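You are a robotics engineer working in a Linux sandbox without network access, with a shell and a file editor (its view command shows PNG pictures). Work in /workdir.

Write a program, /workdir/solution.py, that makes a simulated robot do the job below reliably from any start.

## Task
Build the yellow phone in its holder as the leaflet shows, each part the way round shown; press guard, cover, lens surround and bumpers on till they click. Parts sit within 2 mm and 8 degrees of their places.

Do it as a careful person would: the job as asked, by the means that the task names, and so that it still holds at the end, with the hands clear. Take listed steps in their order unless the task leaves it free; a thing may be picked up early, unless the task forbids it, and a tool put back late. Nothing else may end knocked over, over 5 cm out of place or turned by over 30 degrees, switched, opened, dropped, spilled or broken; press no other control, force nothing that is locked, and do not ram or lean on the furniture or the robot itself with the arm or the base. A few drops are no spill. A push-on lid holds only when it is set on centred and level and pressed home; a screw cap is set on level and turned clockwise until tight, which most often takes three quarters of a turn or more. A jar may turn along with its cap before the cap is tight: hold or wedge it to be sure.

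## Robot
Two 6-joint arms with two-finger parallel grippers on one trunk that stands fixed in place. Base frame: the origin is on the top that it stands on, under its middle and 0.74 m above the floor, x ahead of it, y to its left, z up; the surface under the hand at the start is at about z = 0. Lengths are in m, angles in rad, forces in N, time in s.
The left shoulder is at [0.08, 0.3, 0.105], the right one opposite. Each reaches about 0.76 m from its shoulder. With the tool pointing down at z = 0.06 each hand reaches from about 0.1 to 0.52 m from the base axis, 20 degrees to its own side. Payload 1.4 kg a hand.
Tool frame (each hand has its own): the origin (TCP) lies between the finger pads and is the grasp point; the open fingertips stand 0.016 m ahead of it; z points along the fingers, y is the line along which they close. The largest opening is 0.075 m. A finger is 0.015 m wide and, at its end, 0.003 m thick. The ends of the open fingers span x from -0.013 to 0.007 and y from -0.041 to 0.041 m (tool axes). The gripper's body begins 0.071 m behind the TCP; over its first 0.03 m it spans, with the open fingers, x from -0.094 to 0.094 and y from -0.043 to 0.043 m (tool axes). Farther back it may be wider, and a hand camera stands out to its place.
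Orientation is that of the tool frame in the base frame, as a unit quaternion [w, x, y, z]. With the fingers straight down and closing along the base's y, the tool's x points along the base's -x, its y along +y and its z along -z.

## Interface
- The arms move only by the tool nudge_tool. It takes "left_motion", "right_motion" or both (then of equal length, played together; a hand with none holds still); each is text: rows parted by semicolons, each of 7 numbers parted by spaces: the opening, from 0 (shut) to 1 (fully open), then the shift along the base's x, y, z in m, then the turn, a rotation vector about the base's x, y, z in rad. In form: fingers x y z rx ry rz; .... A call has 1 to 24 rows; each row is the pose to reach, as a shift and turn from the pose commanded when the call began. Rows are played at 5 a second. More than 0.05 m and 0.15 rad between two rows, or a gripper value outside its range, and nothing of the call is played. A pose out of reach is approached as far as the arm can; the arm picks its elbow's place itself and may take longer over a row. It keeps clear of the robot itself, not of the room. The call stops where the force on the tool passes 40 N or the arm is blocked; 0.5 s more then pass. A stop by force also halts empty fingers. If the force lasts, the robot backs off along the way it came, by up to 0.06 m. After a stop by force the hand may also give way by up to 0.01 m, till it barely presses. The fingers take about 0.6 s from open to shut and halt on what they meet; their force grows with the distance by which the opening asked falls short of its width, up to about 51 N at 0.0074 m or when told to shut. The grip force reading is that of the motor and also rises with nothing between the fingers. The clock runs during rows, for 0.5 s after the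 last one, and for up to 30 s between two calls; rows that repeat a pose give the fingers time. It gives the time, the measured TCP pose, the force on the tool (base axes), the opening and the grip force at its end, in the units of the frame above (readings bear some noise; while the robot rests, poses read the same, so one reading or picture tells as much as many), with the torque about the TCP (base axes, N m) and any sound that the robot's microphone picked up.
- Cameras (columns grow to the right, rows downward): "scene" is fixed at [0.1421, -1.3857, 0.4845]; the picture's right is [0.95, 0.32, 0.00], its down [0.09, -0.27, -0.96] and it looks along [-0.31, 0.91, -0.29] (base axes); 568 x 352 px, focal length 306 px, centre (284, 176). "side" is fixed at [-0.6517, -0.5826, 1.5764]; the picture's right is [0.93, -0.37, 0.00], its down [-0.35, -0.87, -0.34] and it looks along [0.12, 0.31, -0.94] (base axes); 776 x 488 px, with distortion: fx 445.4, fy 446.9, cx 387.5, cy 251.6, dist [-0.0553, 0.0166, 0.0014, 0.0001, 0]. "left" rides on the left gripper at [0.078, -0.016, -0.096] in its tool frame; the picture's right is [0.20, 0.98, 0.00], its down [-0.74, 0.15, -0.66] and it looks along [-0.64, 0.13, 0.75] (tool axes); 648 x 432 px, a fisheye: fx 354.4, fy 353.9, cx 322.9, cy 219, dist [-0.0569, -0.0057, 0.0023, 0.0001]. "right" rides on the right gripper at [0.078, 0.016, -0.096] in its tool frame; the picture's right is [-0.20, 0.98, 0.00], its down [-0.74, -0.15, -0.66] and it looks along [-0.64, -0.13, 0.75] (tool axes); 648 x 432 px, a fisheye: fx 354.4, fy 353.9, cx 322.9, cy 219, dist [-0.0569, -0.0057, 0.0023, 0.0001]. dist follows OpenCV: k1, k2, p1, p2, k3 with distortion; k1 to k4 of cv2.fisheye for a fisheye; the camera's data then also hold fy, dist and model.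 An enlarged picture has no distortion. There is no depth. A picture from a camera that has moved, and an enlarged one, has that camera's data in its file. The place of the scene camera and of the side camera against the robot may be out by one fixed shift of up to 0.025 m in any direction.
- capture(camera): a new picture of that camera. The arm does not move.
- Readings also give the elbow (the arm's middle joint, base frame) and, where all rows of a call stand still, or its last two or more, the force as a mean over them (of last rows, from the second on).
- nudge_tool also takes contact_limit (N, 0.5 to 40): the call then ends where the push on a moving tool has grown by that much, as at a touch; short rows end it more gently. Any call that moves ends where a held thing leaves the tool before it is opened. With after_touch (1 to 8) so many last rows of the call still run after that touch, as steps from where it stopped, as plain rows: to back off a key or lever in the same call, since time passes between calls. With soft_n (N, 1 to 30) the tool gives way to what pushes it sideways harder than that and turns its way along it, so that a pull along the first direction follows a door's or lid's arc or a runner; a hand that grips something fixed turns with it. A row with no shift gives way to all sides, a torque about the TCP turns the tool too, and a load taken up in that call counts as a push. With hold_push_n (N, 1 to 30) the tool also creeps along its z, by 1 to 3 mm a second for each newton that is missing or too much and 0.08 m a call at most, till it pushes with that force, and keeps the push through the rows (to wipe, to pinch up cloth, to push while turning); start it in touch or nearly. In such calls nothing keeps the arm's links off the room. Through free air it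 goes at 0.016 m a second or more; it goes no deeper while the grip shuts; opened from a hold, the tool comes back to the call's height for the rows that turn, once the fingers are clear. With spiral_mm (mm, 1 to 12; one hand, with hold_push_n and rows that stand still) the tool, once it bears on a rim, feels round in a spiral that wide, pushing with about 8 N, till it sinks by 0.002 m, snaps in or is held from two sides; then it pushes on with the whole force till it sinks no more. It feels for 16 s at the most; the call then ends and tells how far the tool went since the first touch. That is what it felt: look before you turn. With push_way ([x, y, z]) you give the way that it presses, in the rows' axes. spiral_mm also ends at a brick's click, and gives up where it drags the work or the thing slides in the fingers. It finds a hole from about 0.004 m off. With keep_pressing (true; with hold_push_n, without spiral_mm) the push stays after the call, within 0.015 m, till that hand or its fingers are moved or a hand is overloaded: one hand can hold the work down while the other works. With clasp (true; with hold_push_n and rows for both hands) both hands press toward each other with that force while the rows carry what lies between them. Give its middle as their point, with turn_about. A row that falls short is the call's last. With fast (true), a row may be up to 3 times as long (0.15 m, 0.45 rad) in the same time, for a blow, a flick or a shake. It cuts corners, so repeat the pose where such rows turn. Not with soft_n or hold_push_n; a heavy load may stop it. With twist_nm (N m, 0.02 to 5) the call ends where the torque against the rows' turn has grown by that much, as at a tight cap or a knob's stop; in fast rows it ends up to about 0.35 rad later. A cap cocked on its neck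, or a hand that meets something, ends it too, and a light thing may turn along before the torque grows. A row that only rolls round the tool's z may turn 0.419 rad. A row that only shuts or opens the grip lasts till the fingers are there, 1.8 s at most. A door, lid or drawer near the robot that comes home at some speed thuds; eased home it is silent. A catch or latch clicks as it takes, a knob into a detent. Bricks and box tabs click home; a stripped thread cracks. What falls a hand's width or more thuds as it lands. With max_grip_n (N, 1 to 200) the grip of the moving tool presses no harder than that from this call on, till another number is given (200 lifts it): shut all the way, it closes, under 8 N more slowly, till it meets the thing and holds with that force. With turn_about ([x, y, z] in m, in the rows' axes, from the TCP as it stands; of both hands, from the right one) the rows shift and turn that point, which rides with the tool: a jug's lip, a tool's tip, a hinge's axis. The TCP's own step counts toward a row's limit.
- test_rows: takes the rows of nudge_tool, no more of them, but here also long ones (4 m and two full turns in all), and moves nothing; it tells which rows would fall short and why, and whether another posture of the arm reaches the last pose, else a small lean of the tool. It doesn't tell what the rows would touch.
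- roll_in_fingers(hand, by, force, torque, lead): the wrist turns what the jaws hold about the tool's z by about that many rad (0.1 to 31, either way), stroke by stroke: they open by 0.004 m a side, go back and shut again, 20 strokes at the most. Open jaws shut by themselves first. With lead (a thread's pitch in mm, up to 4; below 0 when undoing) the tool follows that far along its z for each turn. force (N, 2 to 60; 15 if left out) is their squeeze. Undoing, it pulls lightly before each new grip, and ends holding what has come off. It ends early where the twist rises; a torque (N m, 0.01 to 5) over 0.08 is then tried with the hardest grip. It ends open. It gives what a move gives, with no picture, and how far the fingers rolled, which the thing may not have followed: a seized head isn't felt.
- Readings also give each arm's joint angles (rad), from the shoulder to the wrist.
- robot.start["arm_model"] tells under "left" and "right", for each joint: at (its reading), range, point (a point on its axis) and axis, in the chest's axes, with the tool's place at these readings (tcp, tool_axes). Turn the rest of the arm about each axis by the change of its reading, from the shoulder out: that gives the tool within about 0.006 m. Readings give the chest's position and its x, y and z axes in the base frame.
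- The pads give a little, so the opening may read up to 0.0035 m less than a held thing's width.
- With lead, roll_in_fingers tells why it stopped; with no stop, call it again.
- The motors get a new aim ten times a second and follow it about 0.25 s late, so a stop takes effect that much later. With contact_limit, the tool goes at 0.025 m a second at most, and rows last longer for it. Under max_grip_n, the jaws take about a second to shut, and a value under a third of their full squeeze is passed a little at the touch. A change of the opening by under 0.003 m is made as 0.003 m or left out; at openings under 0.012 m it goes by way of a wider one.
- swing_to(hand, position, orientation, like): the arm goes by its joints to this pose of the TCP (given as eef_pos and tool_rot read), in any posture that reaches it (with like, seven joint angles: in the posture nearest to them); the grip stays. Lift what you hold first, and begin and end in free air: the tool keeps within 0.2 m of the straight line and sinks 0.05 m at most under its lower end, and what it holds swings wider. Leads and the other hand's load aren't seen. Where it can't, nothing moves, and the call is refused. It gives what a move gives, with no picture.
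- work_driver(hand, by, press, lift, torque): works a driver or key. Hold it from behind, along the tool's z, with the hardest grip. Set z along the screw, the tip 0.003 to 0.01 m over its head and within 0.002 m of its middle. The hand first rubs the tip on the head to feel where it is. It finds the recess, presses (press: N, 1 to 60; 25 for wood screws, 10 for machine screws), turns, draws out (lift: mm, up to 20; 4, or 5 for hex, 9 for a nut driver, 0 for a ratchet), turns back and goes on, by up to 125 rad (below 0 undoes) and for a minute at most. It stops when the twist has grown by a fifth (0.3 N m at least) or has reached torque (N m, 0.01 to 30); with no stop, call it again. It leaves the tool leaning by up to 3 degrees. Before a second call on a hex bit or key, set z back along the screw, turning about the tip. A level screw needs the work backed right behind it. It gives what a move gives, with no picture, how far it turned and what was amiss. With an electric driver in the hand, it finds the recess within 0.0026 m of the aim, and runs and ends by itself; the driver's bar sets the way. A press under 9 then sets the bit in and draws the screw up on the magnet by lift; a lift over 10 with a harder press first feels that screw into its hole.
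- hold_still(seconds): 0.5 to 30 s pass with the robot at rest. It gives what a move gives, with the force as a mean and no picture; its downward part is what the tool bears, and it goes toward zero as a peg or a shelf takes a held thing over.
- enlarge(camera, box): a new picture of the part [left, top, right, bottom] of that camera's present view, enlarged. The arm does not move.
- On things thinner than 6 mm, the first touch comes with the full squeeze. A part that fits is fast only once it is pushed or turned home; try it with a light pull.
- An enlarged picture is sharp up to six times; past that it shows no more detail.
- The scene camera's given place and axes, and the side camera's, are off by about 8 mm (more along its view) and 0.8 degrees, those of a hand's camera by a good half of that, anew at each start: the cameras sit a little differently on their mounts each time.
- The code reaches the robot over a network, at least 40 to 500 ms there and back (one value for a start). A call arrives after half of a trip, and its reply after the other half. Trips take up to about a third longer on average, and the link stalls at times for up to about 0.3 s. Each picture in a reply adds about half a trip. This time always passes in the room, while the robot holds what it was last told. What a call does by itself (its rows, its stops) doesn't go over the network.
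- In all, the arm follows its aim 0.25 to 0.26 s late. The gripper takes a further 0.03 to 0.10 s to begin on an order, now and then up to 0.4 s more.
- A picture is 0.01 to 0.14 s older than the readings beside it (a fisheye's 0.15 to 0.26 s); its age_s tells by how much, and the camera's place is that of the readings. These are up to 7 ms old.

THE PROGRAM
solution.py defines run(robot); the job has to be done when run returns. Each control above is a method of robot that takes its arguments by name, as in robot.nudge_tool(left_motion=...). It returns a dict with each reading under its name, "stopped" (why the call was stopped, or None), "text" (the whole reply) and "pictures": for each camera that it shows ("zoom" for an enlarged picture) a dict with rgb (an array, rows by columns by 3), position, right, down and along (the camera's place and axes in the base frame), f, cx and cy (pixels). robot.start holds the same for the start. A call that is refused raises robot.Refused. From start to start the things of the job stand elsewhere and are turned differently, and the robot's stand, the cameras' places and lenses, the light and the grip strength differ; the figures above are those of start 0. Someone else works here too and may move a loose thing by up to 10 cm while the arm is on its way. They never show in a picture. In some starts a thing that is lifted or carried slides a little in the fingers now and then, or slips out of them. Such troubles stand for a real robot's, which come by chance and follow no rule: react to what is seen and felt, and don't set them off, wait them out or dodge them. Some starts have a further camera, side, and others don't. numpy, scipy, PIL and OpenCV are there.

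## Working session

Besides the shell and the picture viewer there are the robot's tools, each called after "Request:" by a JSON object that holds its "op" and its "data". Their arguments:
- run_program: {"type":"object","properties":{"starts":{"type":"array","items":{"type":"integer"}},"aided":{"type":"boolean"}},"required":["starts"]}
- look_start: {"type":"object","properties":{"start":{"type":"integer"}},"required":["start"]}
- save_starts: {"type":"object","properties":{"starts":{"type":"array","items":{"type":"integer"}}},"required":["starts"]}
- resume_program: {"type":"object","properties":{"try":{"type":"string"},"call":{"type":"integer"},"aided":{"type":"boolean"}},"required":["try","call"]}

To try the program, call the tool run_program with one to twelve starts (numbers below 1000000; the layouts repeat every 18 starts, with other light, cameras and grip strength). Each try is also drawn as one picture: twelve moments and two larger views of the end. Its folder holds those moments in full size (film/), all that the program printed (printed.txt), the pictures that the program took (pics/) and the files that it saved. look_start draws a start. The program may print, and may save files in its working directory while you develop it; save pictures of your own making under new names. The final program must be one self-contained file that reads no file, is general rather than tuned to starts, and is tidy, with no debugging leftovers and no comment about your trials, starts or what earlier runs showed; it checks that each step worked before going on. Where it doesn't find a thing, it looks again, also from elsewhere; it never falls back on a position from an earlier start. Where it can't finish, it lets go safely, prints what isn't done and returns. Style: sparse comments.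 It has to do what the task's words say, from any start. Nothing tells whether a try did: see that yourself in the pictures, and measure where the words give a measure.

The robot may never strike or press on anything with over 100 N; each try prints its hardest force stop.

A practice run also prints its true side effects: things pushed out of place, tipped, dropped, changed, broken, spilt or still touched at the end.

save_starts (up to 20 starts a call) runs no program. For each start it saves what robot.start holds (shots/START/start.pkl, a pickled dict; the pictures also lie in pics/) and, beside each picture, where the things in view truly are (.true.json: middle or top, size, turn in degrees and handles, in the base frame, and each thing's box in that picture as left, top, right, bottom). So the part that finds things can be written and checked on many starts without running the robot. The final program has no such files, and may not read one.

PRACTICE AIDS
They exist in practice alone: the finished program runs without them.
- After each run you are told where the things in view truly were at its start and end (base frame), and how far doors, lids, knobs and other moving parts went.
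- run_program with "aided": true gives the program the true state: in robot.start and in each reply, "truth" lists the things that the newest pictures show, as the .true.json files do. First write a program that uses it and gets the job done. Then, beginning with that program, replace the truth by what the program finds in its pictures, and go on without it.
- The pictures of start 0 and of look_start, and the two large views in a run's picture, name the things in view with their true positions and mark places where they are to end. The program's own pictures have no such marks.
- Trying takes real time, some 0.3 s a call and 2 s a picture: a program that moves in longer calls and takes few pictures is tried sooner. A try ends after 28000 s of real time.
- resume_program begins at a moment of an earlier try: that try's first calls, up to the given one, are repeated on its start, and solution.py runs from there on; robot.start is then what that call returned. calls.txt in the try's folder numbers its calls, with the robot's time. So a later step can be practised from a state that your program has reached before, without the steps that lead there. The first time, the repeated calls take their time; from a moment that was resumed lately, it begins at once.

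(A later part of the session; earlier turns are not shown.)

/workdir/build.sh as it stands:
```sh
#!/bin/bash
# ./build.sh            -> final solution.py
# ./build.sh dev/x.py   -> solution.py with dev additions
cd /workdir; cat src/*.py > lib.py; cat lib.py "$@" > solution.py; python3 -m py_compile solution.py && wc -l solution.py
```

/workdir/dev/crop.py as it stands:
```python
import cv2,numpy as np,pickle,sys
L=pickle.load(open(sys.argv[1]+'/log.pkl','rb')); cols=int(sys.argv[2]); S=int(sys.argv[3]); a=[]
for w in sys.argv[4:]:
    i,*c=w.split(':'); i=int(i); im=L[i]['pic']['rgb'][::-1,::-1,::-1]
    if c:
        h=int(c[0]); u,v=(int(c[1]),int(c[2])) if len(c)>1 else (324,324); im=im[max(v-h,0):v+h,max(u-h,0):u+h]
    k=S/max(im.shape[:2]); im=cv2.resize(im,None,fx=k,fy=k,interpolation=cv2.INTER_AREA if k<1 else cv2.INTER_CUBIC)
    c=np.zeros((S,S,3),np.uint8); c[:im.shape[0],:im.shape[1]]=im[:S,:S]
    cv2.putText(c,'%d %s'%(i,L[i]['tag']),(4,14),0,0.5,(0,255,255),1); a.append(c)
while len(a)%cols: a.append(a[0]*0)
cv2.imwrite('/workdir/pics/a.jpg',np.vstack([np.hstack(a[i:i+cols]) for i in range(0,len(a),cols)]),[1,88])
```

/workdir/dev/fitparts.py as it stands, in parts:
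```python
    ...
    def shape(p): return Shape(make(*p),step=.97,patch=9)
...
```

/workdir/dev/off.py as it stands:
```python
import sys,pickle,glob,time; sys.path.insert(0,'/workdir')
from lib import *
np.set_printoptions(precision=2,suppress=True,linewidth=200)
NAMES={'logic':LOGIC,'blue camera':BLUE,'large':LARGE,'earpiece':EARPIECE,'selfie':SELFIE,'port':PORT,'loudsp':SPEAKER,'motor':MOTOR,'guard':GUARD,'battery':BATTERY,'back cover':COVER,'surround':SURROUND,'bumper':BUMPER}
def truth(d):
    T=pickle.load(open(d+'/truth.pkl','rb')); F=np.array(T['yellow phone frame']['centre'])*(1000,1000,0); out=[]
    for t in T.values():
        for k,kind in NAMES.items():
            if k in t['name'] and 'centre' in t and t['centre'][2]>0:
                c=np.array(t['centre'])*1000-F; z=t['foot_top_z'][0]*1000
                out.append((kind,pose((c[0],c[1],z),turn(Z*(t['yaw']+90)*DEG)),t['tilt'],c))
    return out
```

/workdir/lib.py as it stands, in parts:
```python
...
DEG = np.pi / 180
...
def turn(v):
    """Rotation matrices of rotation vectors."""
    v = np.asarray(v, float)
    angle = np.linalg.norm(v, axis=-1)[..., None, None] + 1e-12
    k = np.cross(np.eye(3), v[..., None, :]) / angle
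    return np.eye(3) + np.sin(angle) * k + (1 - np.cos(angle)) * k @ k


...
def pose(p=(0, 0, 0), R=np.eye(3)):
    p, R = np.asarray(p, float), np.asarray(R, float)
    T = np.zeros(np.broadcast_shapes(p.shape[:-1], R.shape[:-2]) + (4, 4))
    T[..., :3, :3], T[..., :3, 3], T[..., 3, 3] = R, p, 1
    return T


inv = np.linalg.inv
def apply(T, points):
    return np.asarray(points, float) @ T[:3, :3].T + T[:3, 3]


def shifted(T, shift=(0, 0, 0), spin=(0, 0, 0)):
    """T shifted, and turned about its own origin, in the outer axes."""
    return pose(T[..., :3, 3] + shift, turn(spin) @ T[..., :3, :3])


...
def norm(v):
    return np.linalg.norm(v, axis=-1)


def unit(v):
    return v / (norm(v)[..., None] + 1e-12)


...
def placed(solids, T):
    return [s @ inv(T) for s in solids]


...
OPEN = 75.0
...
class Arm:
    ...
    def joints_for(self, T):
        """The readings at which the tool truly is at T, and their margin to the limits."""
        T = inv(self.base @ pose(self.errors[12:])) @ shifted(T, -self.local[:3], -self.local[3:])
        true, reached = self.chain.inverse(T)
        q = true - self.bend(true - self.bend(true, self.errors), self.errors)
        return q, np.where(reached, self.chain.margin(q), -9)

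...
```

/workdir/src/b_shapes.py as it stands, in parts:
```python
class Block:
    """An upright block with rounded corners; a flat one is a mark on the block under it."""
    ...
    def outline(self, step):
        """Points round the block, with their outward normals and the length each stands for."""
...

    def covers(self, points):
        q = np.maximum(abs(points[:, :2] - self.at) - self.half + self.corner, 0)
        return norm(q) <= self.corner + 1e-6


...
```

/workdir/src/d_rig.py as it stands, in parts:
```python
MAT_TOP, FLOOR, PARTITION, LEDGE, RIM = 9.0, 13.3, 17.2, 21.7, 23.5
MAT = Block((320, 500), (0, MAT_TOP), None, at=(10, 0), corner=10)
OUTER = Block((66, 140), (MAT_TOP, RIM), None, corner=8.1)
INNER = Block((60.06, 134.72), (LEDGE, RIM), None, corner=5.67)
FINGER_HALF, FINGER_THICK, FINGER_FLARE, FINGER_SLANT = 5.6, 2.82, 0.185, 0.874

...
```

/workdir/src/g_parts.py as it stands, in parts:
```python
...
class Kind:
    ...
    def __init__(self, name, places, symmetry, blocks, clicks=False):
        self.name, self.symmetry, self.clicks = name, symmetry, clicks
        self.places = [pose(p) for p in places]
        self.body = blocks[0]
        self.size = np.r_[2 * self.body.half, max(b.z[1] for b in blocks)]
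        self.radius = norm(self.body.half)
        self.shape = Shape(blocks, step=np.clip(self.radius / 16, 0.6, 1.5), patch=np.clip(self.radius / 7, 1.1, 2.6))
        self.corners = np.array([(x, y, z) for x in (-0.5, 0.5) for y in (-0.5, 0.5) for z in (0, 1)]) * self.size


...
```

View /workdir/pics/a.jpg

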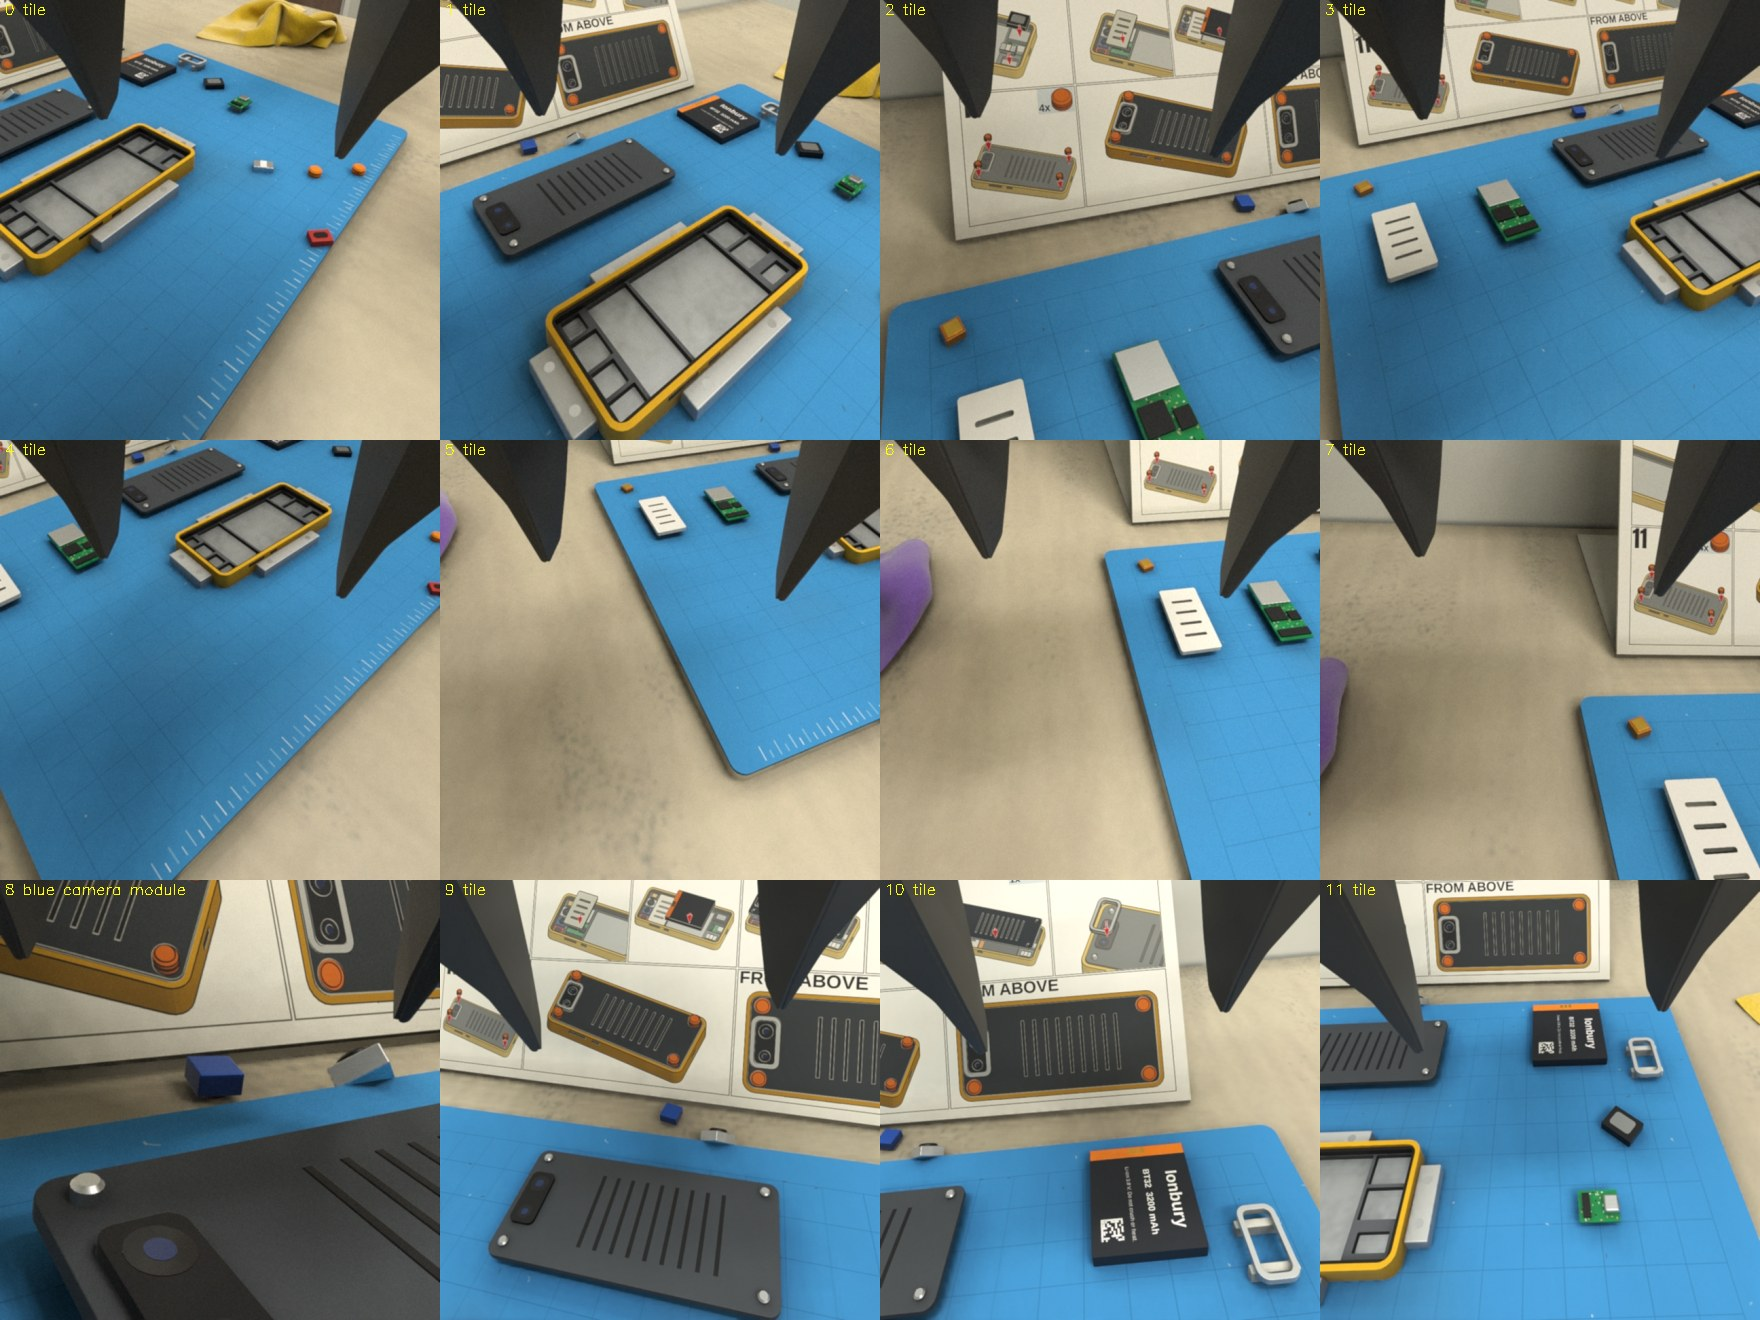

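```bash
cd /workdir && cut -c1-200 runs/013_start16/trace.txt | head -40; head -c 2500 truth_all.txt; ls shots/0 shots/0/pics
```

```text
1.9 l 6 rows  at [242.01 421.17 140.4 ] off [-2.01 -1.17 -0.4 ] [-0.2  -0.03 -0.11] F [0.4 0.8 1.4] op 75.0 gf 0.1 q [-0.59 -0.03  1.73  1.44  1.57  0.01]  ["left joints allow a turn about the tool's 
3.8 r 5 rows  at [ 240.57 -419.79  139.5 ] off [-0.57 -0.21  0.5 ] [-0.03 -0.07 -0.17] F [ 1.9 -0.8  0.9] op 75.0 gf 0.0 q [-0.59 -0.04  1.74  1.44  1.57  0.01]  ["right joints allow a turn about the 
6.8 l 11 rows  at [270.02 111.76 131.2 ] off [-0.02 -1.76 -1.2 ] [ 0.21  0.08 -0.06] F [-0.8  0.3 -0.2] op 75.0 gf 0.1 q [0.72 0.21 1.51 1.42 1.57 0.07]  ["left joints allow a turn about the tool's z 
9.9 l 5 rows  at [300.4  251.33 131.8 ] off [-0.4  -1.33 -1.8 ] [-0.1   0.16 -0.23] F [ 2.2 -0.6  1.2] op 75.0 gf 0.0 q [0.2  0.06 1.67 1.41 1.57 0.  ]  ["left joints allow a turn about the tool's z o
13.2 l 8 rows  at [198.74  20.06 129.8 ] off [ 1.26 -0.06  0.2 ] [ 0.07 -0.2   0.17] F [-1.7  3.2 -1.9] op 75.0 gf 0.0 q [1.1  0.33 1.35 1.46 1.57 0.09]  ["left joints allow a turn about the tool's z 
16.2 l 6 rows  at [-14.8   46.    70.45] off [ 0.99  0.8  -1.91] [0.03 0.14 0.24] F [ 2.  -3.8  0.6] op 75.0 gf 0.0 q [ 0.88  0.5   1.36  0.84  1.56 -0.  ]  ["left joints allow a turn about the tool's
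19.9 l 11 rows  at [-6.66 47.07 73.97] off [ 0.25  0.52 -1.46] [0.11 0.13 0.13] F [-0.8  0.5 -0.5] op 75.0 gf 0.1 q [0.78 0.7  1.01 1.24 1.55 1.12]  ["left joints allow a turn about the tool's z of: [
23.7 l 11 rows  at [-4.88 46.81 69.31] off [-0.89  0.03 -1.71] [ 0.28  0.07 -0.2 ] F [0.  0.8 0.6] op 75.0 gf 0.1 q [0.86 0.86 0.75 1.35 1.56 0.01]  ["left joints allow a turn about the tool's z of: [
27.4 l 11 rows  at [-6.1  28.79 75.57] off [-0.7  -0.28  1.82] [-0.23 -0.39 -0.25] F [0.5 0.3 0. ] op 75.0 gf 0.0 q [ 0.97  0.8   0.83  1.32  1.57 -1.11]  ["left joints allow a turn about the tool's z
30.6 l 9 rows  at [-131.62   51.59  146.43] off [0.41 0.59 0.73] [-0.17 -0.05  0.33] F [ 0.4 -0.4  0.7] op 75.0 gf 0.0 q [ 1.09  0.29  1.35  1.12  1.56 -0.  ]  ["left joints allow a turn about the too
tile [-105.    0.    9.] 0.48 813 [-0.61 -0.57 -0.12] [ 0.14 -0.1  -0.07]
32.9 l 4 rows  at [-12.89  45.22 150.68] off [ 0.81 -0.09 -3.5 ] [ 0.06  0.17 -0.09] F [-2.2  3.  -3.4] op 75.0 gf 0.1 q [0.88 0.64 0.82 1.29 1.56 0.01]  ["left joints allow a turn about the tool's z 
tile [25.  0.  9.] 0.50 685 [-0.3  -0.56  1.19] [-0.05  0.03 -0.04]
35.7 l 6 rows  at [106.39 170.1  149.44] off [-2.   -0.96 -2.25] [-0.    0.14 -0.12] F [-5.4  3.2 -3. ] op 75.0 gf 0.1 q [0.51 0.72 0.68 1.35 1.56 0.  ]  ["left joints allow a turn about the tool's z 
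tile [155. 140.   9.] 0.55 247 [ 0.25 -2.36  1.08] [-0.12 -0.21 -0.13]
38.0 l 4 rows  at [-19.4  174.84 148.13] off [-1.21  1.61 -0.96] [ 0.01 -0.23 -0.2 ] F [ 1.1 -1.   0.4] op 75.0 gf 0.1 q [0.67 0.19 1.46 1.1  1.56 0.01]  ["left joints allow a turn about the tool's z 
tile [ 25. 140.   9.] 0.51 660 [ 0.4  -0.36  2.35] [-0.24 -0.22 -0.16]
40.3 l 4 rows  at [-123.08  162.53  157.05] off [-0.03  1.12 -1.04] [ 0.16 -0.05  0.16] F [-0.3  0.9 -1.3] op 75.0 gf 0.0 q [ 0.91  0.15  1.46  1.35  1.56 -0.  ]  ["left joints allow a turn about the 
tile [-105.  140.    9.] 0.61 1035 [-1.01 -1.13  0.68] [ 0.12 -0.11  0.11]
42.7 l 5 rows  at [-128.41  293.45  155.33] off [-1.9   2.29  0.71] [0.12 0.34 0.13] F [1.1 0.2 0.6] op 75.0 gf 0.1 q [ 0.55 -0.21  1.81  1.35  1.56  0.  ]  ["left joints allow a turn about the tool's
tile [-105.  280.    9.] 0.43 437 [-0.29 -1.39  2.  ] [-0.2  -0.12 -0.09]
45.1 l 5 rows  at [ -4.47 288.34 156.27] off [ 1.61  2.24 -0.25] [0.1  0.06 0.13] F [-1.4  0.5 -0.8] op 75.0 gf 0.0 q [0.37 0.23 1.36 1.36 1.56 0.01]  ["left joints allow a turn about the tool's z of:
tile [ 25. 280.   9.] 0.54 291 [ 0.6  -1.73  1.62] [-0.26 -0.15 -0.07]
47.6 l 4 rows  at [ 98.06 295.48 149.22] off [ 0.61 -0.04 -2.05] [ 0.01  0.1  -0.02] F [-4.3  0.7 -2.8] op 75.0 gf 0.0 q [0.27 0.4  1.19 1.16 1.56 0.  ]  ["left joints allow a turn about the tool's z 
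tile [155. 280.   9.] 0.66 112 [ 0.32 -1.75  2.69] [-0.34 -0.14 -0.13]
50.9 l 9 rows  at [169.47  21.25  39.35] off [ 0.02 -2.01 -0.91] [-0.07 -0.2  -0.02] F [-5.3  3.6 -1. ] op 75.0 gf 0.0 q [ 0.67  0.96  0.81  0.68  1.56 -0.  ]  ["left joints allow a turn about the too
55.6 l 17 rows  at [-132.92  530.17  139.95] off [ 0.01  0.07 -0.8 ] [-0.09 -0.1   0.  ] F [-0.4 -1.9 -1.9] op 75.0 gf 0.0 q [-0.59 -0.04  1.74  1.44  1.57  0.01]  ["left joints allow a turn about the
58.6 r 11 rows  at [ 267.72 -111.36  130.  ] off [ 2.28  1.36 -0.  ] [-0.18  0.05 -0.05] F [-0.9 -0.7 -0.9] op 75.0 gf 0.0 q [0.72 0.2  1.52 1.42 1.57 0.07]  ["right joints allow a turn about the tool
62.0 r 5 rows  at [-18.07 -41.92  68.63] off [-0.86  1.23 -0.06] [ 0.34 -0.19 -0.06] F [0.4 0.7 0.6] op 75.0 gf 0.2 q [ 0.45 -0.06  2.06  0.67  1.52 -0.03]  ["right joints allow a turn about the tool'
65.7 r 11 rows  at [ -0.1  -40.09  74.01] off [ 0.1   0.08 -0.53] [-0.08 -0.09  0.33] F [-0.6 -1.3 -0.8] op 75.0 gf 0.1 q [ 0.55  0.33  1.56  1.22  1.52 -1.1 ]  ["right joints allow a turn about the t
69.6 r 11 rows  at [ -0.19 -38.03  69.44] off [ 0.2  -1.98 -0.97] [-0.2   0.25 -0.25] F [2.4 1.2 1.1] op 75.0 gf 0.1 q [ 0.45  0.43  1.45  1.23  1.53 -0.02]  ["right joints allow a turn about the tool
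73.0 r 10 rows  at [ -0.86 -20.09  76.71] off [0.88 0.08 1.83] [ 0.13 -0.23 -0.42] F [-2.4  0.  -1.9] op 75.0 gf 0.0 q [0.38 0.38 1.5  1.25 1.53 1.07]  ["right joints allow a turn about the tool's z o
76.5 r 10 rows  at [100.42 -23.85 147.17] off [ 1.11  0.32 -0.03] [ 0.   -0.15  0.09] F [-5.1 -1.5 -3.2] op 75.0 gf 0.0 q [ 0.37  0.45  1.14  1.13  1.52 -0.01]  ["right joints allow a turn about the t
tile [155.   0.   9.] 0.51 231 [-0.52  0.87 -2.25] [-0.02  0.47  0.38]
78.7 r 4 rows  at [  97.47 -148.85  144.43] off [-0.37  1.16  2.76] [ 0.08 -0.17 -0.16] F [-3.9 -0.7 -2.2] op 75.0 gf 0.2 q [ 0.08  0.3   1.35  1.07  1.52 -0.02]  ["right joints allow a turn about the
tile [ 155. -140.    9.] 0.53 211 [-0.01 -1.13 -0.4 ] [ 0.26  0.01 -0.18]
81.0 r 4 rows  at [  -4.88 -145.39  154.19] off [ 0.59 -0.08  1.84] [ 0.05 -0.15  0.01] F [ 1.6 -0.5  0.3] op 75.0 gf 0.1 q [ 0.13  0.11  1.51  1.3   1.53 -0.02]  ["right joints allow a turn about the
tile [  25. -140.    9.] 0.64 653 [-0.4   0.59  0.03] [ 0.21 -0.04 -0.03]
83.4 r 5 rows  at [-133.47 -148.76  155.49] off [ 0.02 -0.06  0.56] [ 0.1  -0.27  0.13] F [ 1.6 -0.4  0.6] op 75.0 gf 0.0 q [ 0.21 -0.36  1.91  1.37  1.52 -0.05]  ["right joints allow a turn about the
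tile [-105. -140.    9.] 0.66 949 [-0.2   0.47  0.55] [ 0.19 -0.08 -0.23]
=== start 0 ['scene', 'right', 'left', 'side'] [0.3963, 0.2969, 0.1117] [0.3983, -0.2969, 0.1194] [0.0, -0.0, 0.1053]
  black loudspeaker        [0.534, -0.156, 0.013] [0.021, 0.017, 0.007] -79.0 0 [0.009, 0.016]
  blue camera module       [0.427, 0.002, 0.013] [0.012, 0.012, 0.008] 84.0 0 [0.009, 0.017]
  green logic board        [0.45, 0.125, 0.018] [0.025, 0.055, 0.003] -90.0 0 [0.016, 0.019]
  green port board         [0.365, -0.18, 0.018] [0.021, 0.016, 0.004] -90.0 0 [0.016, 0.02]
  large camera module      [0.479, 0.233, 0.013] [0.015, 0.015, 0.008] 152.0 0 [0.009, 0.017]
  orange corner bumper     [0.238, -0.299, 0.003] [0.01, 0.01, 0.006] -180.0 0 [0.0, 0.006]
  orange corner bumper     [0.245, -0.223, 0.012] [0.01, 0.01, 0.006] 120.0 0 [0.009, 0.015]
  orange corner bumper     [0.257, -0.075, 0.012] [0.01, 0.01, 0.006] 71.0 0 [0.009, 0.015]
  orange-banded battery    [0.432, -0.13, 0.013] [0.06, 0.055, 0.008] 103.0 0 [0.009, 0.017]
  red earpiece             [0.319, 0.161, 0.012] [0.015, 0.01, 0.006] 174.0 0 [0.009, 0.015]
  ribbed back cover        [0.48, -0.01, 0.019] [0.134, 0.059, 0.006] -90.0 0 [0.016, 0.022]
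  selfie camera module     [0.53, 0.277, 0.003] [0.01, 0.01, 0.006] -36.0 0 [0.0, 0.006]
  silver lens surround     [0.465, -0.225, 0.018] [0.019, 0.034, 0.004] -90.0 0 [0.016, 0.02]
  vibration motor          [0.291, 0.067, 0.012] [0.016, 0.009, 0.006] -114.0 0 [0.009, 0.015]
  white board guard        [0.45, 0.195, 0.018] [0.028, 0.055, 0.004] -90.0 0 [0.016, 0.02]
  yellow polishing cloth   [0.458, -0.439, 0.016]
=== start 1 ['scene', 'right', 'left', 'side'] [0.3956, 0.2969, 0.1073] [0.3982, -0.2974, 0.1188] [0.0001, -0.0, 0.1051]
  black loudspeaker        [0.28, -0.092, 0.013] [0.021, 0.017, 0.007] 127.0 0 [0.009, 0.016]
  blue camera module       [0.272, 0.146, 0.013] [0.012, 0.012, 0.008] -177.0 0 [0.009, 0.017]
  blue work board          [0.28, 0.04, 0.009] [0.5, 0.32, 0.018] -90.0 0 [0.0, 0.018]
  green logic board        [0.35, 0.175, 0.018] [0.025, 0.055, 0.003] -90.0 0 [0.016, 0.019]
  green port board         [0.265, -0.13, 0.018] [0.021, 0.016, 0.004] -90.0 0 [0.016, 0.02]
  large camera module      [0.4, 0.332, 0.004] [0.015, 0.015, 0.008] -129.0 0 [0.0, 0.008]
  orange-banded battery    [0.405, -0.108, 0.013] [0.06, 0.055, 0.008] 104.0 0 [0.009, 0.017]
  phone building leaflet   [0.555, 0.034, 0.133] [0.42, 0.193, 0.265] -90.0 0 [0.0, 0.265]
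  purple screen cloth      [0.367, 0.508, 0.014]
  ribbed back cover        [0.shots/0:
pics
start.pkl

shots/0/pics:
000_left.json
000_left.png
000_left.true.json
000_right.json
000_right.png
000_right.true.json
000_scene.json
000_scene.png
000_scene.true.json
000_side.json
000_side.png
000_side.true.json
```

```bash
cd /workdir && python3 -c "
import pickle
L=pickle.load(open('runs/012_start1/log2.pkl','rb'))
print([(i,l['tag']) for i,l in enumerate(L)])
T=pickle.load(open('runs/013_start16/truth.pkl','rb'))
for t in T.values(): print(t)
" | cut -c1-330
```

```text
[(0, 'blue'), (1, 'blue'), (2, 'blue'), (3, 'blue'), (4, 'ear'), (5, 'ear'), (6, 'ear'), (7, 'selfie'), (8, 'selfie'), (9, 'selfie'), (10, 'large'), (11, 'large'), (12, 'large'), (13, 'large'), (14, 'guard'), (15, 'guard'), (16, 'guard'), (17, 'guard'), (18, 'logic'), (19, 'logic'), (20, 'logic'), (21, 'logic'), (22, 'bumper'), 
{'name': 'large camera module', 'centre': [0.544, -0.142, 0.01], 'size': [0.015, 0.015, 0.008], 'yaw': -59.0, 'tilt': 54, 'foot_top_z': [-0.001, 0.021]}
{'name': 'blue camera module', 'centre': [0.562, -0.109, 0.004], 'size': [0.012, 0.012, 0.008], 'yaw': 168.0, 'tilt': 180, 'foot_top_z': [0.0, 0.008]}
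{'name': 'selfie camera module', 'centre': [0.514, 0.109, 0.012], 'size': [0.01, 0.01, 0.006], 'yaw': 18.0, 'tilt': 0, 'foot_top_z': [0.009, 0.015]}
{'name': 'vibration motor', 'centre': [0.296, -0.212, 0.012], 'size': [0.016, 0.009, 0.006], 'yaw': -147.0, 'tilt': 0, 'foot_top_z': [0.009, 0.015]}
{'name': 'black loudspeaker', 'centre': [0.414, -0.301, 0.013], 'size': [0.021, 0.017, 0.007], 'yaw': 48.0, 'tilt': 0, 'foot_top_z': [0.009, 0.016]}
{'name': 'green port board', 'centre': [0.365, -0.28, 0.018], 'size': [0.021, 0.016, 0.004], 'yaw': -90.0, 'tilt': 0, 'foot_top_z': [0.016, 0.02]}
{'name': 'green logic board', 'centre': [0.45, 0.025, 0.018], 'size': [0.025, 0.055, 0.003], 'yaw': -90.0, 'tilt': 0, 'foot_top_z': [0.016, 0.019]}
{'name': 'orange-banded battery', 'centre': [0.496, -0.272, 0.013], 'size': [0.06, 0.055, 0.008], 'yaw': 180.0, 'tilt': 0, 'foot_top_z': [0.009, 0.017]}
{'name': 'white board guard', 'centre': [0.45, 0.095, 0.018], 'size': [0.028, 0.055, 0.004], 'yaw': -90.0, 'tilt': 0, 'foot_top_z': [0.016, 0.02]}
{'name': 'ribbed back cover', 'centre': [0.48, -0.11, 0.019], 'size': [0.134, 0.059, 0.006], 'yaw': -90.0, 'tilt': 0, 'foot_top_z': [0.016, 0.022]}
{'name': 'silver lens surround', 'centre': [0.465, -0.325, 0.018], 'size': [0.019, 0.034, 0.004], 'yaw': -90.0, 'tilt': 0, 'foot_top_z': [0.016, 0.02]}
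{'name': 'orange corner bumper', 'centre': [0.235, -0.261, 0.012], 'size': [0.01, 0.01, 0.006], 'yaw': -32.0, 'tilt': 0, 'foot_top_z': [0.009, 0.015]}
{'name': 'orange corner bumper', 'centre': [0.261, -0.234, 0.012], 'size': [0.01, 0.01, 0.006], 'yaw': -132.0, 'tilt': 0, 'foot_top_z': [0.009, 0.015]}
{'name': 'purple screen cloth', 'centre': [0.467, 0.358, 0.014], 'corners': [[0.36, 0.402, 0.009], [0.447, 0.3, 0.007], [0.568, 0.29, 0.011], [0.541, 0.44, 0.001]], 'top_z': 0.046, 'own_corners': [[0.36, 0.402, 0.009], [0.376, 0.379, 0.001], [0.546, 0.334, 0.001], [0.541, 0.44, 0.001]], 'lies_open': 0.36}
{'name': 'yellow phone frame', 'centre': [0.37, -0.11, 0.016], 'size': [0.14, 0.066, 0.014], 'yaw': -90.0, 'tilt': 0, 'foot_top_z': [0.009, 0.024]}
{'name': 'blue work board', 'centre': [0.38, -0.11, 0.009], 'size': [0.5, 0.32, 0.018], 'yaw': -90.0, 'tilt': 0, 'foot_top_z': [0.0, 0.018]}
{'name': 'yellow polishing cloth', 'centre': [0.458, -0.539, 0.016], 'corners': [[0.382, -0.517, 0.04], [0.412, -0.631, 0.002], [0.554, -0.611, 0.008], [0.538, -0.422, 0.003]], 'top_z': 0.056, 'own_corners': [[0.453, -0.542, 0.001], [0.412, -0.631, 0.002], [0.473, -0.647, 0.009], [0.538, -0.422, 0.003]], 'lies_open': 0.36}
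{'name': 'red earpiece', 'centre': [0.228, -0.172, 0.012], 'size': [0.015, 0.01, 0.006], 'yaw': -135.0, 'tilt': 0, 'foot_top_z': [0.009, 0.015]}
{'name': 'orange corner bumper', 'centre': [0.127, 0.072, 0.003], 'size': [0.01, 0.01, 0.006], 'yaw': -75.0, 'tilt': 0, 'foot_top_z': [0.0, 0.006]}
{'name': 'orange corner bumper', 'centre': [0.138, -0.241, 0.003], 'size': [0.01, 0.01, 0.006], 'yaw': -56.0, 'tilt': 0, 'foot_top_z': [0.0, 0.006]}
{'name': 'phone building leaflet', 'centre': [0.672, -0.109, 0.133], 'size': [0.42, 0.193, 0.265], 'yaw': -91.0, 'tilt': 0, 'foot_top_z': [0.0, 0.265]}
```

```bash
cd /workdir && python3 - <<'E'
import pickle
L=pickle.load(open('runs/012_start1/log2.pkl','rb'))
print(' '.join('%d:%s'%(i,l['tag']) for i,l in enumerate(L)))
E
ls runs; ls runs/00[5-9]*/ | head -40; python3 dev/crop.py runs/013_start16 2 800 1:150:230:480 1:150:450:350
```

```text
0:blue 1:blue 2:blue 3:blue 4:ear 5:ear 6:ear 7:selfie 8:selfie 9:selfie 10:large 11:large 12:large 13:large 14:guard 15:guard 16:guard 17:guard 18:logic 19:logic 20:logic 21:logic 22:bumper 23:bumper 24:bumper 25:cover 26:cover 27:cover 28:cover 29:motor 30:motor 31:motor 32:motor 33:speaker 34:speaker 35:speaker 36:speaker 37:port 38:port 39:port 40:port 41:surround 42:surround 43:surround 44:surround 45:batt 46:batt 47:batt 48:batt 49:cover 50:cover 51:cover 52:cover 53:frame 54:frame 55:frame 56:frame
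002_start1
003_start0
004_start0
005_start0
006_start0
007_start1
008_start1
009_start0
009_start1
009_start2
010_start1
011_start1
012_start1
013_start12
013_start14
013_start15
013_start16
013_start6
runs/005_start0/:
calls.txt
film
film.png
pics
printed.txt
solution.py

runs/006_start0/:
calls.txt
film
film.png
pics
printed.txt
solution.py

runs/007_start1/:
calls.txt
film
film.png
log.pkl
pics
printed.txt
solution.py

runs/008_start1/:
calls.txt
film
film.png
log.pkl
pics
printed.txt
solution.py

runs/009_start0/:
calls.txt
film
film.png
pics
printed.txt
```

View /workdir/pics/a.jpg

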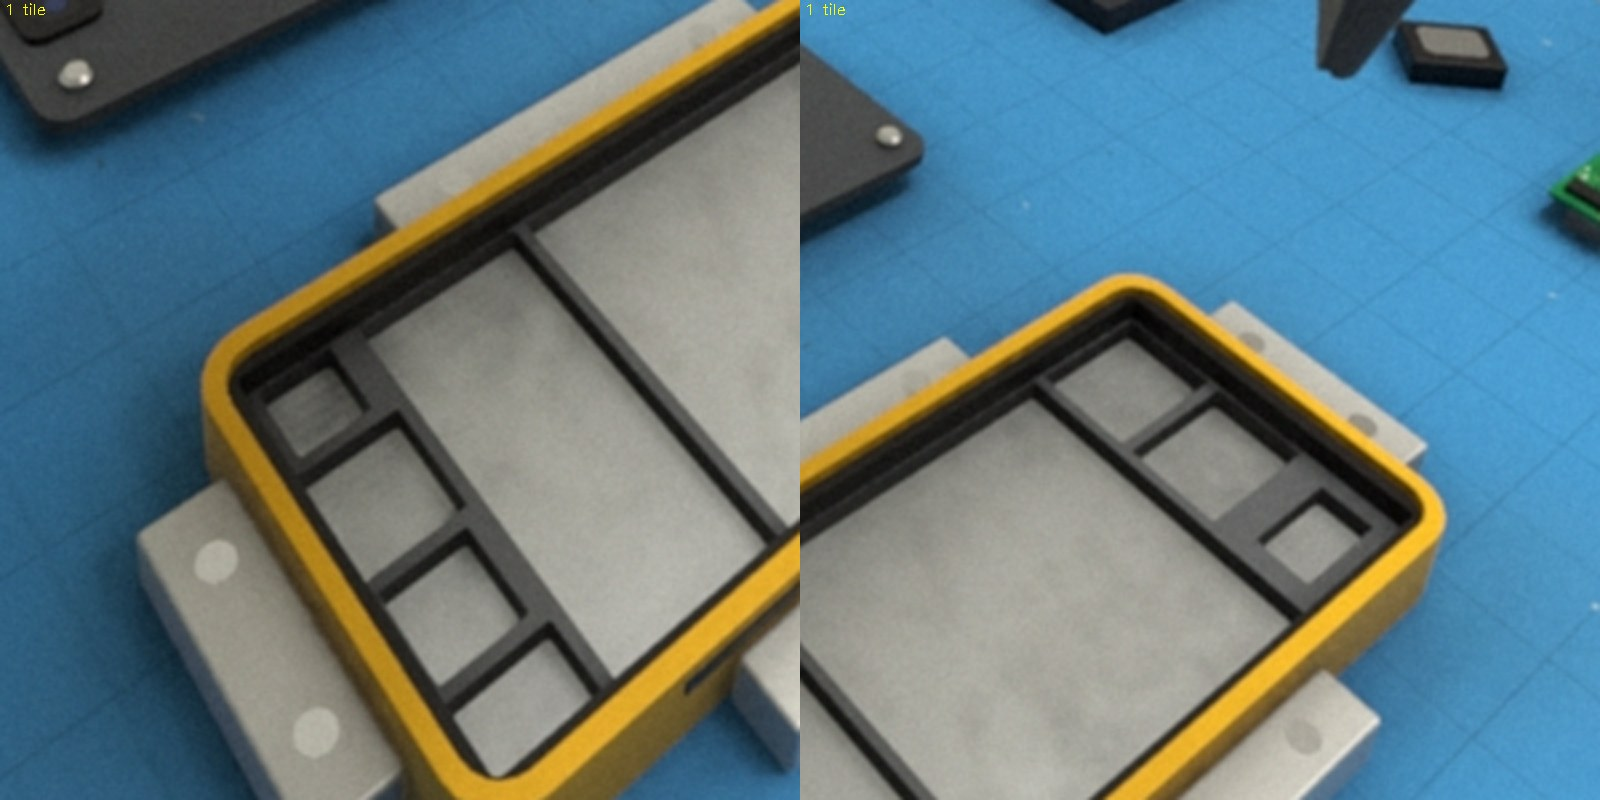

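```bash
cd /workdir && cat > src/h_bench.py <<'E'


class Part:
    def __init__(self, kind, T):
        self.kind, self.T, self.seated = kind, T, False

    @property
    def middle(self):
        return apply(self.T, Z * self.kind.size[2] / 2)

    @property
    def solids(self):
        return placed(self.kind.shape.solids, self.T)

    @property
    def bottom(self):
        return apply(self.T, self.kind.hull)[:, 2].min()


class Relief:
    """The height of everything that is in the hands' way, on a fine grid."""

    CORNER, CELL = np.array([-400, -520]), 0.5

    def __init__(self, z=None):
        self.z = np.zeros((1800, 2080), np.float32) if z is None else z.copy()

    def paint(self, points, height, cut=False):
        cells = (points[:, :2] - self.CORNER) / self.CELL - 0.5
        low = np.clip(cells.min(0).astype(int) - 1, 0, None)
        area = self.z[low[0]:int(cells[:, 0].max()) + 2, low[1]:int(cells[:, 1].max()) + 2]
        if area.size:
            mask = np.zeros(area.shape, np.uint8)
            cv2.fillConvexPoly(mask, cv2.convexHull((16 * (cells - low)[:, ::-1]).astype(np.int32)), 1, shift=4)
            area[mask > 0] = height if cut else np.maximum(area[mask > 0], height)

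    def add(self, part):
        for block in part.kind.shape.blocks:
            if block.z[1] > block.z[0] and not block.hollow:
                points = apply(part.T, block.hull())
                self.paint(points, points[:, 2].max())

    def at(self, points):
        cells = ((points[..., :2] - self.CORNER) / self.CELL).astype(int)
        return self.z[np.clip(cells[..., 0], 0, len(self.z) - 1), np.clip(cells[..., 1], 0, self.z.shape[1] - 1)]

    def lift(self, poses, points):
        """How far the points, carried by each pose, have to rise to be clear."""
        points = points @ np.swapaxes(poses[..., :3, :3], -1, -2) + poses[..., None, :3, 3]
        return (self.at(points) - points[..., 2]).max(-1)


class Bench:
    """What is known of the work place."""

    def __init__(self):
        self.parts = []
        self.fixed = Relief()
        self.fixed.paint(MAT.hull(), MAT_TOP)
        for block in HOLDER + [OUTER]:
            self.fixed.paint(block.hull(), block.z[1])
        self.fixed.paint(INNER.hull(), LEDGE, cut=True)
        self.fixed.paint(BAY.hull(), PARTITION, cut=True)

    def add_leaflet(self, foot):
        for depth in np.arange(0, 190, 2):
            self.fixed.paint(apply(foot, np.array([(x, y, 0) for x in (depth - 1, 200) for y in (-215, 215)])),
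                             (depth + 3) / LEAFLET_LEAN)

    def add_stand(self, part):
        self.fixed.paint(apply(part.T, part.kind.corners + 3 * np.sign(part.kind.corners)), STAND)

    def relief(self, without=None):
        relief = Relief(self.fixed.z)
        for part in self.parts:
            if part is not without:
                relief.add(part)
        return relief

    def solids(self, near, reach, without=None):
        return [s for part in self.parts if part is not without
                and norm(part.middle[:2] - near[:2]) < reach + part.kind.radius for s in part.solids]
E
cat > src/j_plan.py <<'E'


TILTS = np.array([0, 8, -8, 16, -16, 24, -24, 32, -32, 39, -39]) * DEG
BODY = np.array([(x, y, -up) for x in np.linspace(-94, 94, 9) for y in (-43, 0, 43) for up in (87, 117)])


def hand_points(width, opening, margin):
    """Points round the room that the hand takes while it opens from one width to another."""
    rows = []
    for up in (0, 1, 2, 3.5, 5.5, 8, 12, 17, 24, 36, 55, 75):
        front, back, thick = (np.interp(up, FINGER[:, 0], column) for column in FINGER.T[1:])
        xs = np.linspace(back - margin, front + margin, 8 if up < 1 else 5)
        ys = np.linspace(width / 2 + 0.3, opening / 2 + thick + margin, 4 if up < 1 else 3)
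        rows += [(x, side * y, -up) for x in xs for y in ys for side in (1, -1)
                 if up < 1 or x in xs[[0, -1]] or y == ys[-1]]
    return np.vstack([rows, BODY + 3 * Z])


def closing_ways(part):
    """The lines along which the fingers can close on a part, with its width along each."""
    R, size = part.T[:3, :3], part.kind.size
    if part.kind.symmetry:
        return [(s * R[:, i], size[i]) for i in (0, 1) for s in (1, -1) if abs(R[2, i]) < 0.65 and size[i] < 66]
    if abs(R[2, 2]) > 0.97:
        return [(R @ turn(Z * a) @ X, size[0]) for a in np.arange(0, 360, 30) * DEG]
    return [(s * unit(np.cross(Z, R[:, 2])), size[0]) for s in (1, -1)]


def pad_area(part, tools):
    """The area in which a pad meets the part, and its middle's distance from the part's."""
    pad = np.stack(np.meshgrid(np.linspace(-5, 5, 11), 0, -np.arange(0.1, 9, 0.2)), -1).reshape(-1, 3)
    half = np.r_[part.kind.body.half, part.kind.body.z[1] / 2]
    holds = inv(part.T @ pose(half[2] * Z)) @ tools
    points = pad @ np.swapaxes(holds[:, :3, :3], 1, 2) + holds[:, None, :3, 3]
    on = (abs(points) < half).all(-1)
    if not part.kind.symmetry:
        on &= norm(points[..., :2]) < 3
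    count = on.sum(1)
    return count * 0.2, norm((points * on[..., None]).sum(1) / np.maximum(count, 1)[:, None] * (1, 1, 0.3))


class Grasp:
    """A way to hold a part: the tool's pose, the part's width and the opening to come with."""

    def __init__(self, arm, tool, width, opening, cost):
        self.arm, self.tool, self.width, self.opening, self.cost = arm, tool, width, opening, cost


def grasp_families(part, relief):
    """For each closing line and tilt, the tool poses that hold the part and touch nothing else."""
    kind = part.kind
    body = apply(part.T, kind.body.hull())
    middle, height = body.mean(0), kind.body.z[1]
    for way, width in closing_ways(part):
        down = unit(way[2] * way - Z)
        side = np.cross(way, down)
        top, span = ((middle - body) @ down).max(), ((body - middle) @ side).max()
        depths = [d for d in (1.0, 1.4, 1.9, 2.4, 3.0, 3.8, 4.6, 6) if d < 2 * top + 0.5]
        offsets = [u for u in (0, 2, -2, 4, -4, 7, -7) if abs(u) < span - 2]
        spots = np.array([middle + side * u + down * (d - top) for u in offsets for d in depths])
        openings = np.minimum(width + np.array([10, 6, 3.5]), OPEN)
        rooms = [hand_points(width, opening, margin) for opening, margin in zip(openings, (1.5, 1, 0.3))]
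        for tilt in TILTS:
            tools = pose(spots, turn(way * tilt) @ np.c_[side, way, down])
            area, lever = pad_area(part, tools)
            free = np.array([relief.lift(tools, room) < -0.6 for room in rooms])
            choice = free.argmax(0)
            cost = 25 / (area + 1) + 0.12 * lever + 4 * tilt ** 2 + np.array([0, 0.5, 2])[choice]
            good = free.any(0) & (area > min(8, 5 * height))
            if good.any():
                yield tools[good], width, openings[choice[good]], cost[good]


def reach_cost(arm, tools):
    margin = np.minimum(arm.joints_for(tools)[1], arm.joints_for(shifted(tools, 30 * Z))[1] + 0.02)
    return np.where(margin > 0.04, np.maximum(0.25 - margin, 0) * 5, np.inf)


def turned_places(kind, place):
    """The poses in which a part sits rightly at a place."""
    n = kind.symmetry or 12
    return place @ pose(R=turn(Z * np.arange(n)[:, None] * 2 * np.pi / n))


def best_transfer(arms, part, goals, relief, floor):
    """The cheapest grasp that takes the part to one of the goals, or None."""
    families = list(grasp_families(part, relief))
    best = None
    if not families:
        return best
    moves = goals @ inv(part.T)
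    firsts = np.array([f[0][0] for f in families])
    reach = [reach_cost(arm, firsts)[:, None] + reach_cost(arm, (moves @ firsts[:, None]).reshape(-1, 4, 4))
             .reshape(len(firsts), -1) for arm in arms]
    for i, (tools, width, openings, costs) in enumerate(families):
        room = hand_points(width, width + 1, 0.2)
        for k, move in enumerate(moves):
            a = int(np.argmin([r[i, k] for r in reach]))
            if reach[a][i, k] + costs.min() >= (best[0].cost if best else np.inf):
                continue
            drop = np.maximum(relief.lift(move @ tools, room), 0)
            total = reach[a][i, k] + costs + 0.1 * drop + 0.8 * np.maximum(goals[k][2, 3] + drop - floor, 0)
            j = total.argmin()
            if not best or total[j] < best[0].cost:
                best = Grasp(arms[a], tools[j], width, openings[j], total[j]), goals[k], drop[j]
    return best
E
python3 - <<'E'
import re
def sub(f,a,b):
    s=open(f).read(); assert a in s,(f,a); open(f,'w').write(s.replace(a,b,1))
sub('src/b_shapes.py','''    def covers(self''','''    def hull(self):
        if self.corner > 0.8:
            ring = self.outline(2 * self.half.max())[0]
        else:
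            ring = np.array([(*(self.at + self.half * (i, j)), 0) for i in (1, -1) for j in (1, -1)])
        return np.vstack([ring + Z * z for z in self.z])

    def covers(self''')
sub('src/d_rig.py','''FINGER_HALF, FINGER_THICK''','''BAY = Block((56.4, 130.4), (PARTITION, LEDGE), None)
HOLDER = [Block((94, 76), (MAT_TOP, 20), None), Block((46, 168), (MAT_TOP, 20), None)]
STAND, LEAFLET_LEAN = 16.0, 0.72
# A finger's sections: height above its end, front, back and thickness.
FINGER = np.array([(0, 5.6, -5.6, 2.82), (21, 5.6, -24, 6.8), (75, 26, -42, 30)])
FINGER_HALF, FINGER_THICK''')
sub('src/g_parts.py','''        self.corners =''','''        self.hull = np.vstack([b.hull() for b in blocks])
        self.corners =''')
E
cat > dev/t7.py <<'E'
from off import *
import json
def start_truth(s):
    T={}
    for f in glob.glob(f'shots/{s}/pics/*.true.json'):
        d=json.load(open(f)); d=d if isinstance(d,list) else d.get('things',d)
        for t in d:
            if 'centre' in t or 'middle' in t: T[t['name']+str(t.get('centre',t.get('middle')))]=t
    return T
if __name__=='__main__':
    print(open('shots/0/pics/000_side.true.json').read()[:600])
E
python3 dev/t7.py; ./build.sh
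```

```text
{"time_s": 0.0, "things": [{"name": "large camera module", "centre": [0.479, 0.233, 0.013], "size": [0.015, 0.015, 0.008], "yaw": 152.0, "tilt": 0, "foot_top_z": [0.009, 0.017]}, {"name": "blue camera module", "centre": [0.427, 0.002, 0.013], "size": [0.012, 0.012, 0.008], "yaw": 84.0, "tilt": 0, "foot_top_z": [0.009, 0.017]}, {"name": "selfie camera module", "centre": [0.53, 0.277, 0.003], "size": [0.01, 0.01, 0.006], "yaw": -36.0, "tilt": 0, "foot_top_z": [0.0, 0.006]}, {"name": "red earpiece", "centre": [0.319, 0.161, 0.012], "size": [0.015, 0.01, 0.006], "yaw": 174.0, "tilt": 0, "foot_top_
993 solution.py
```

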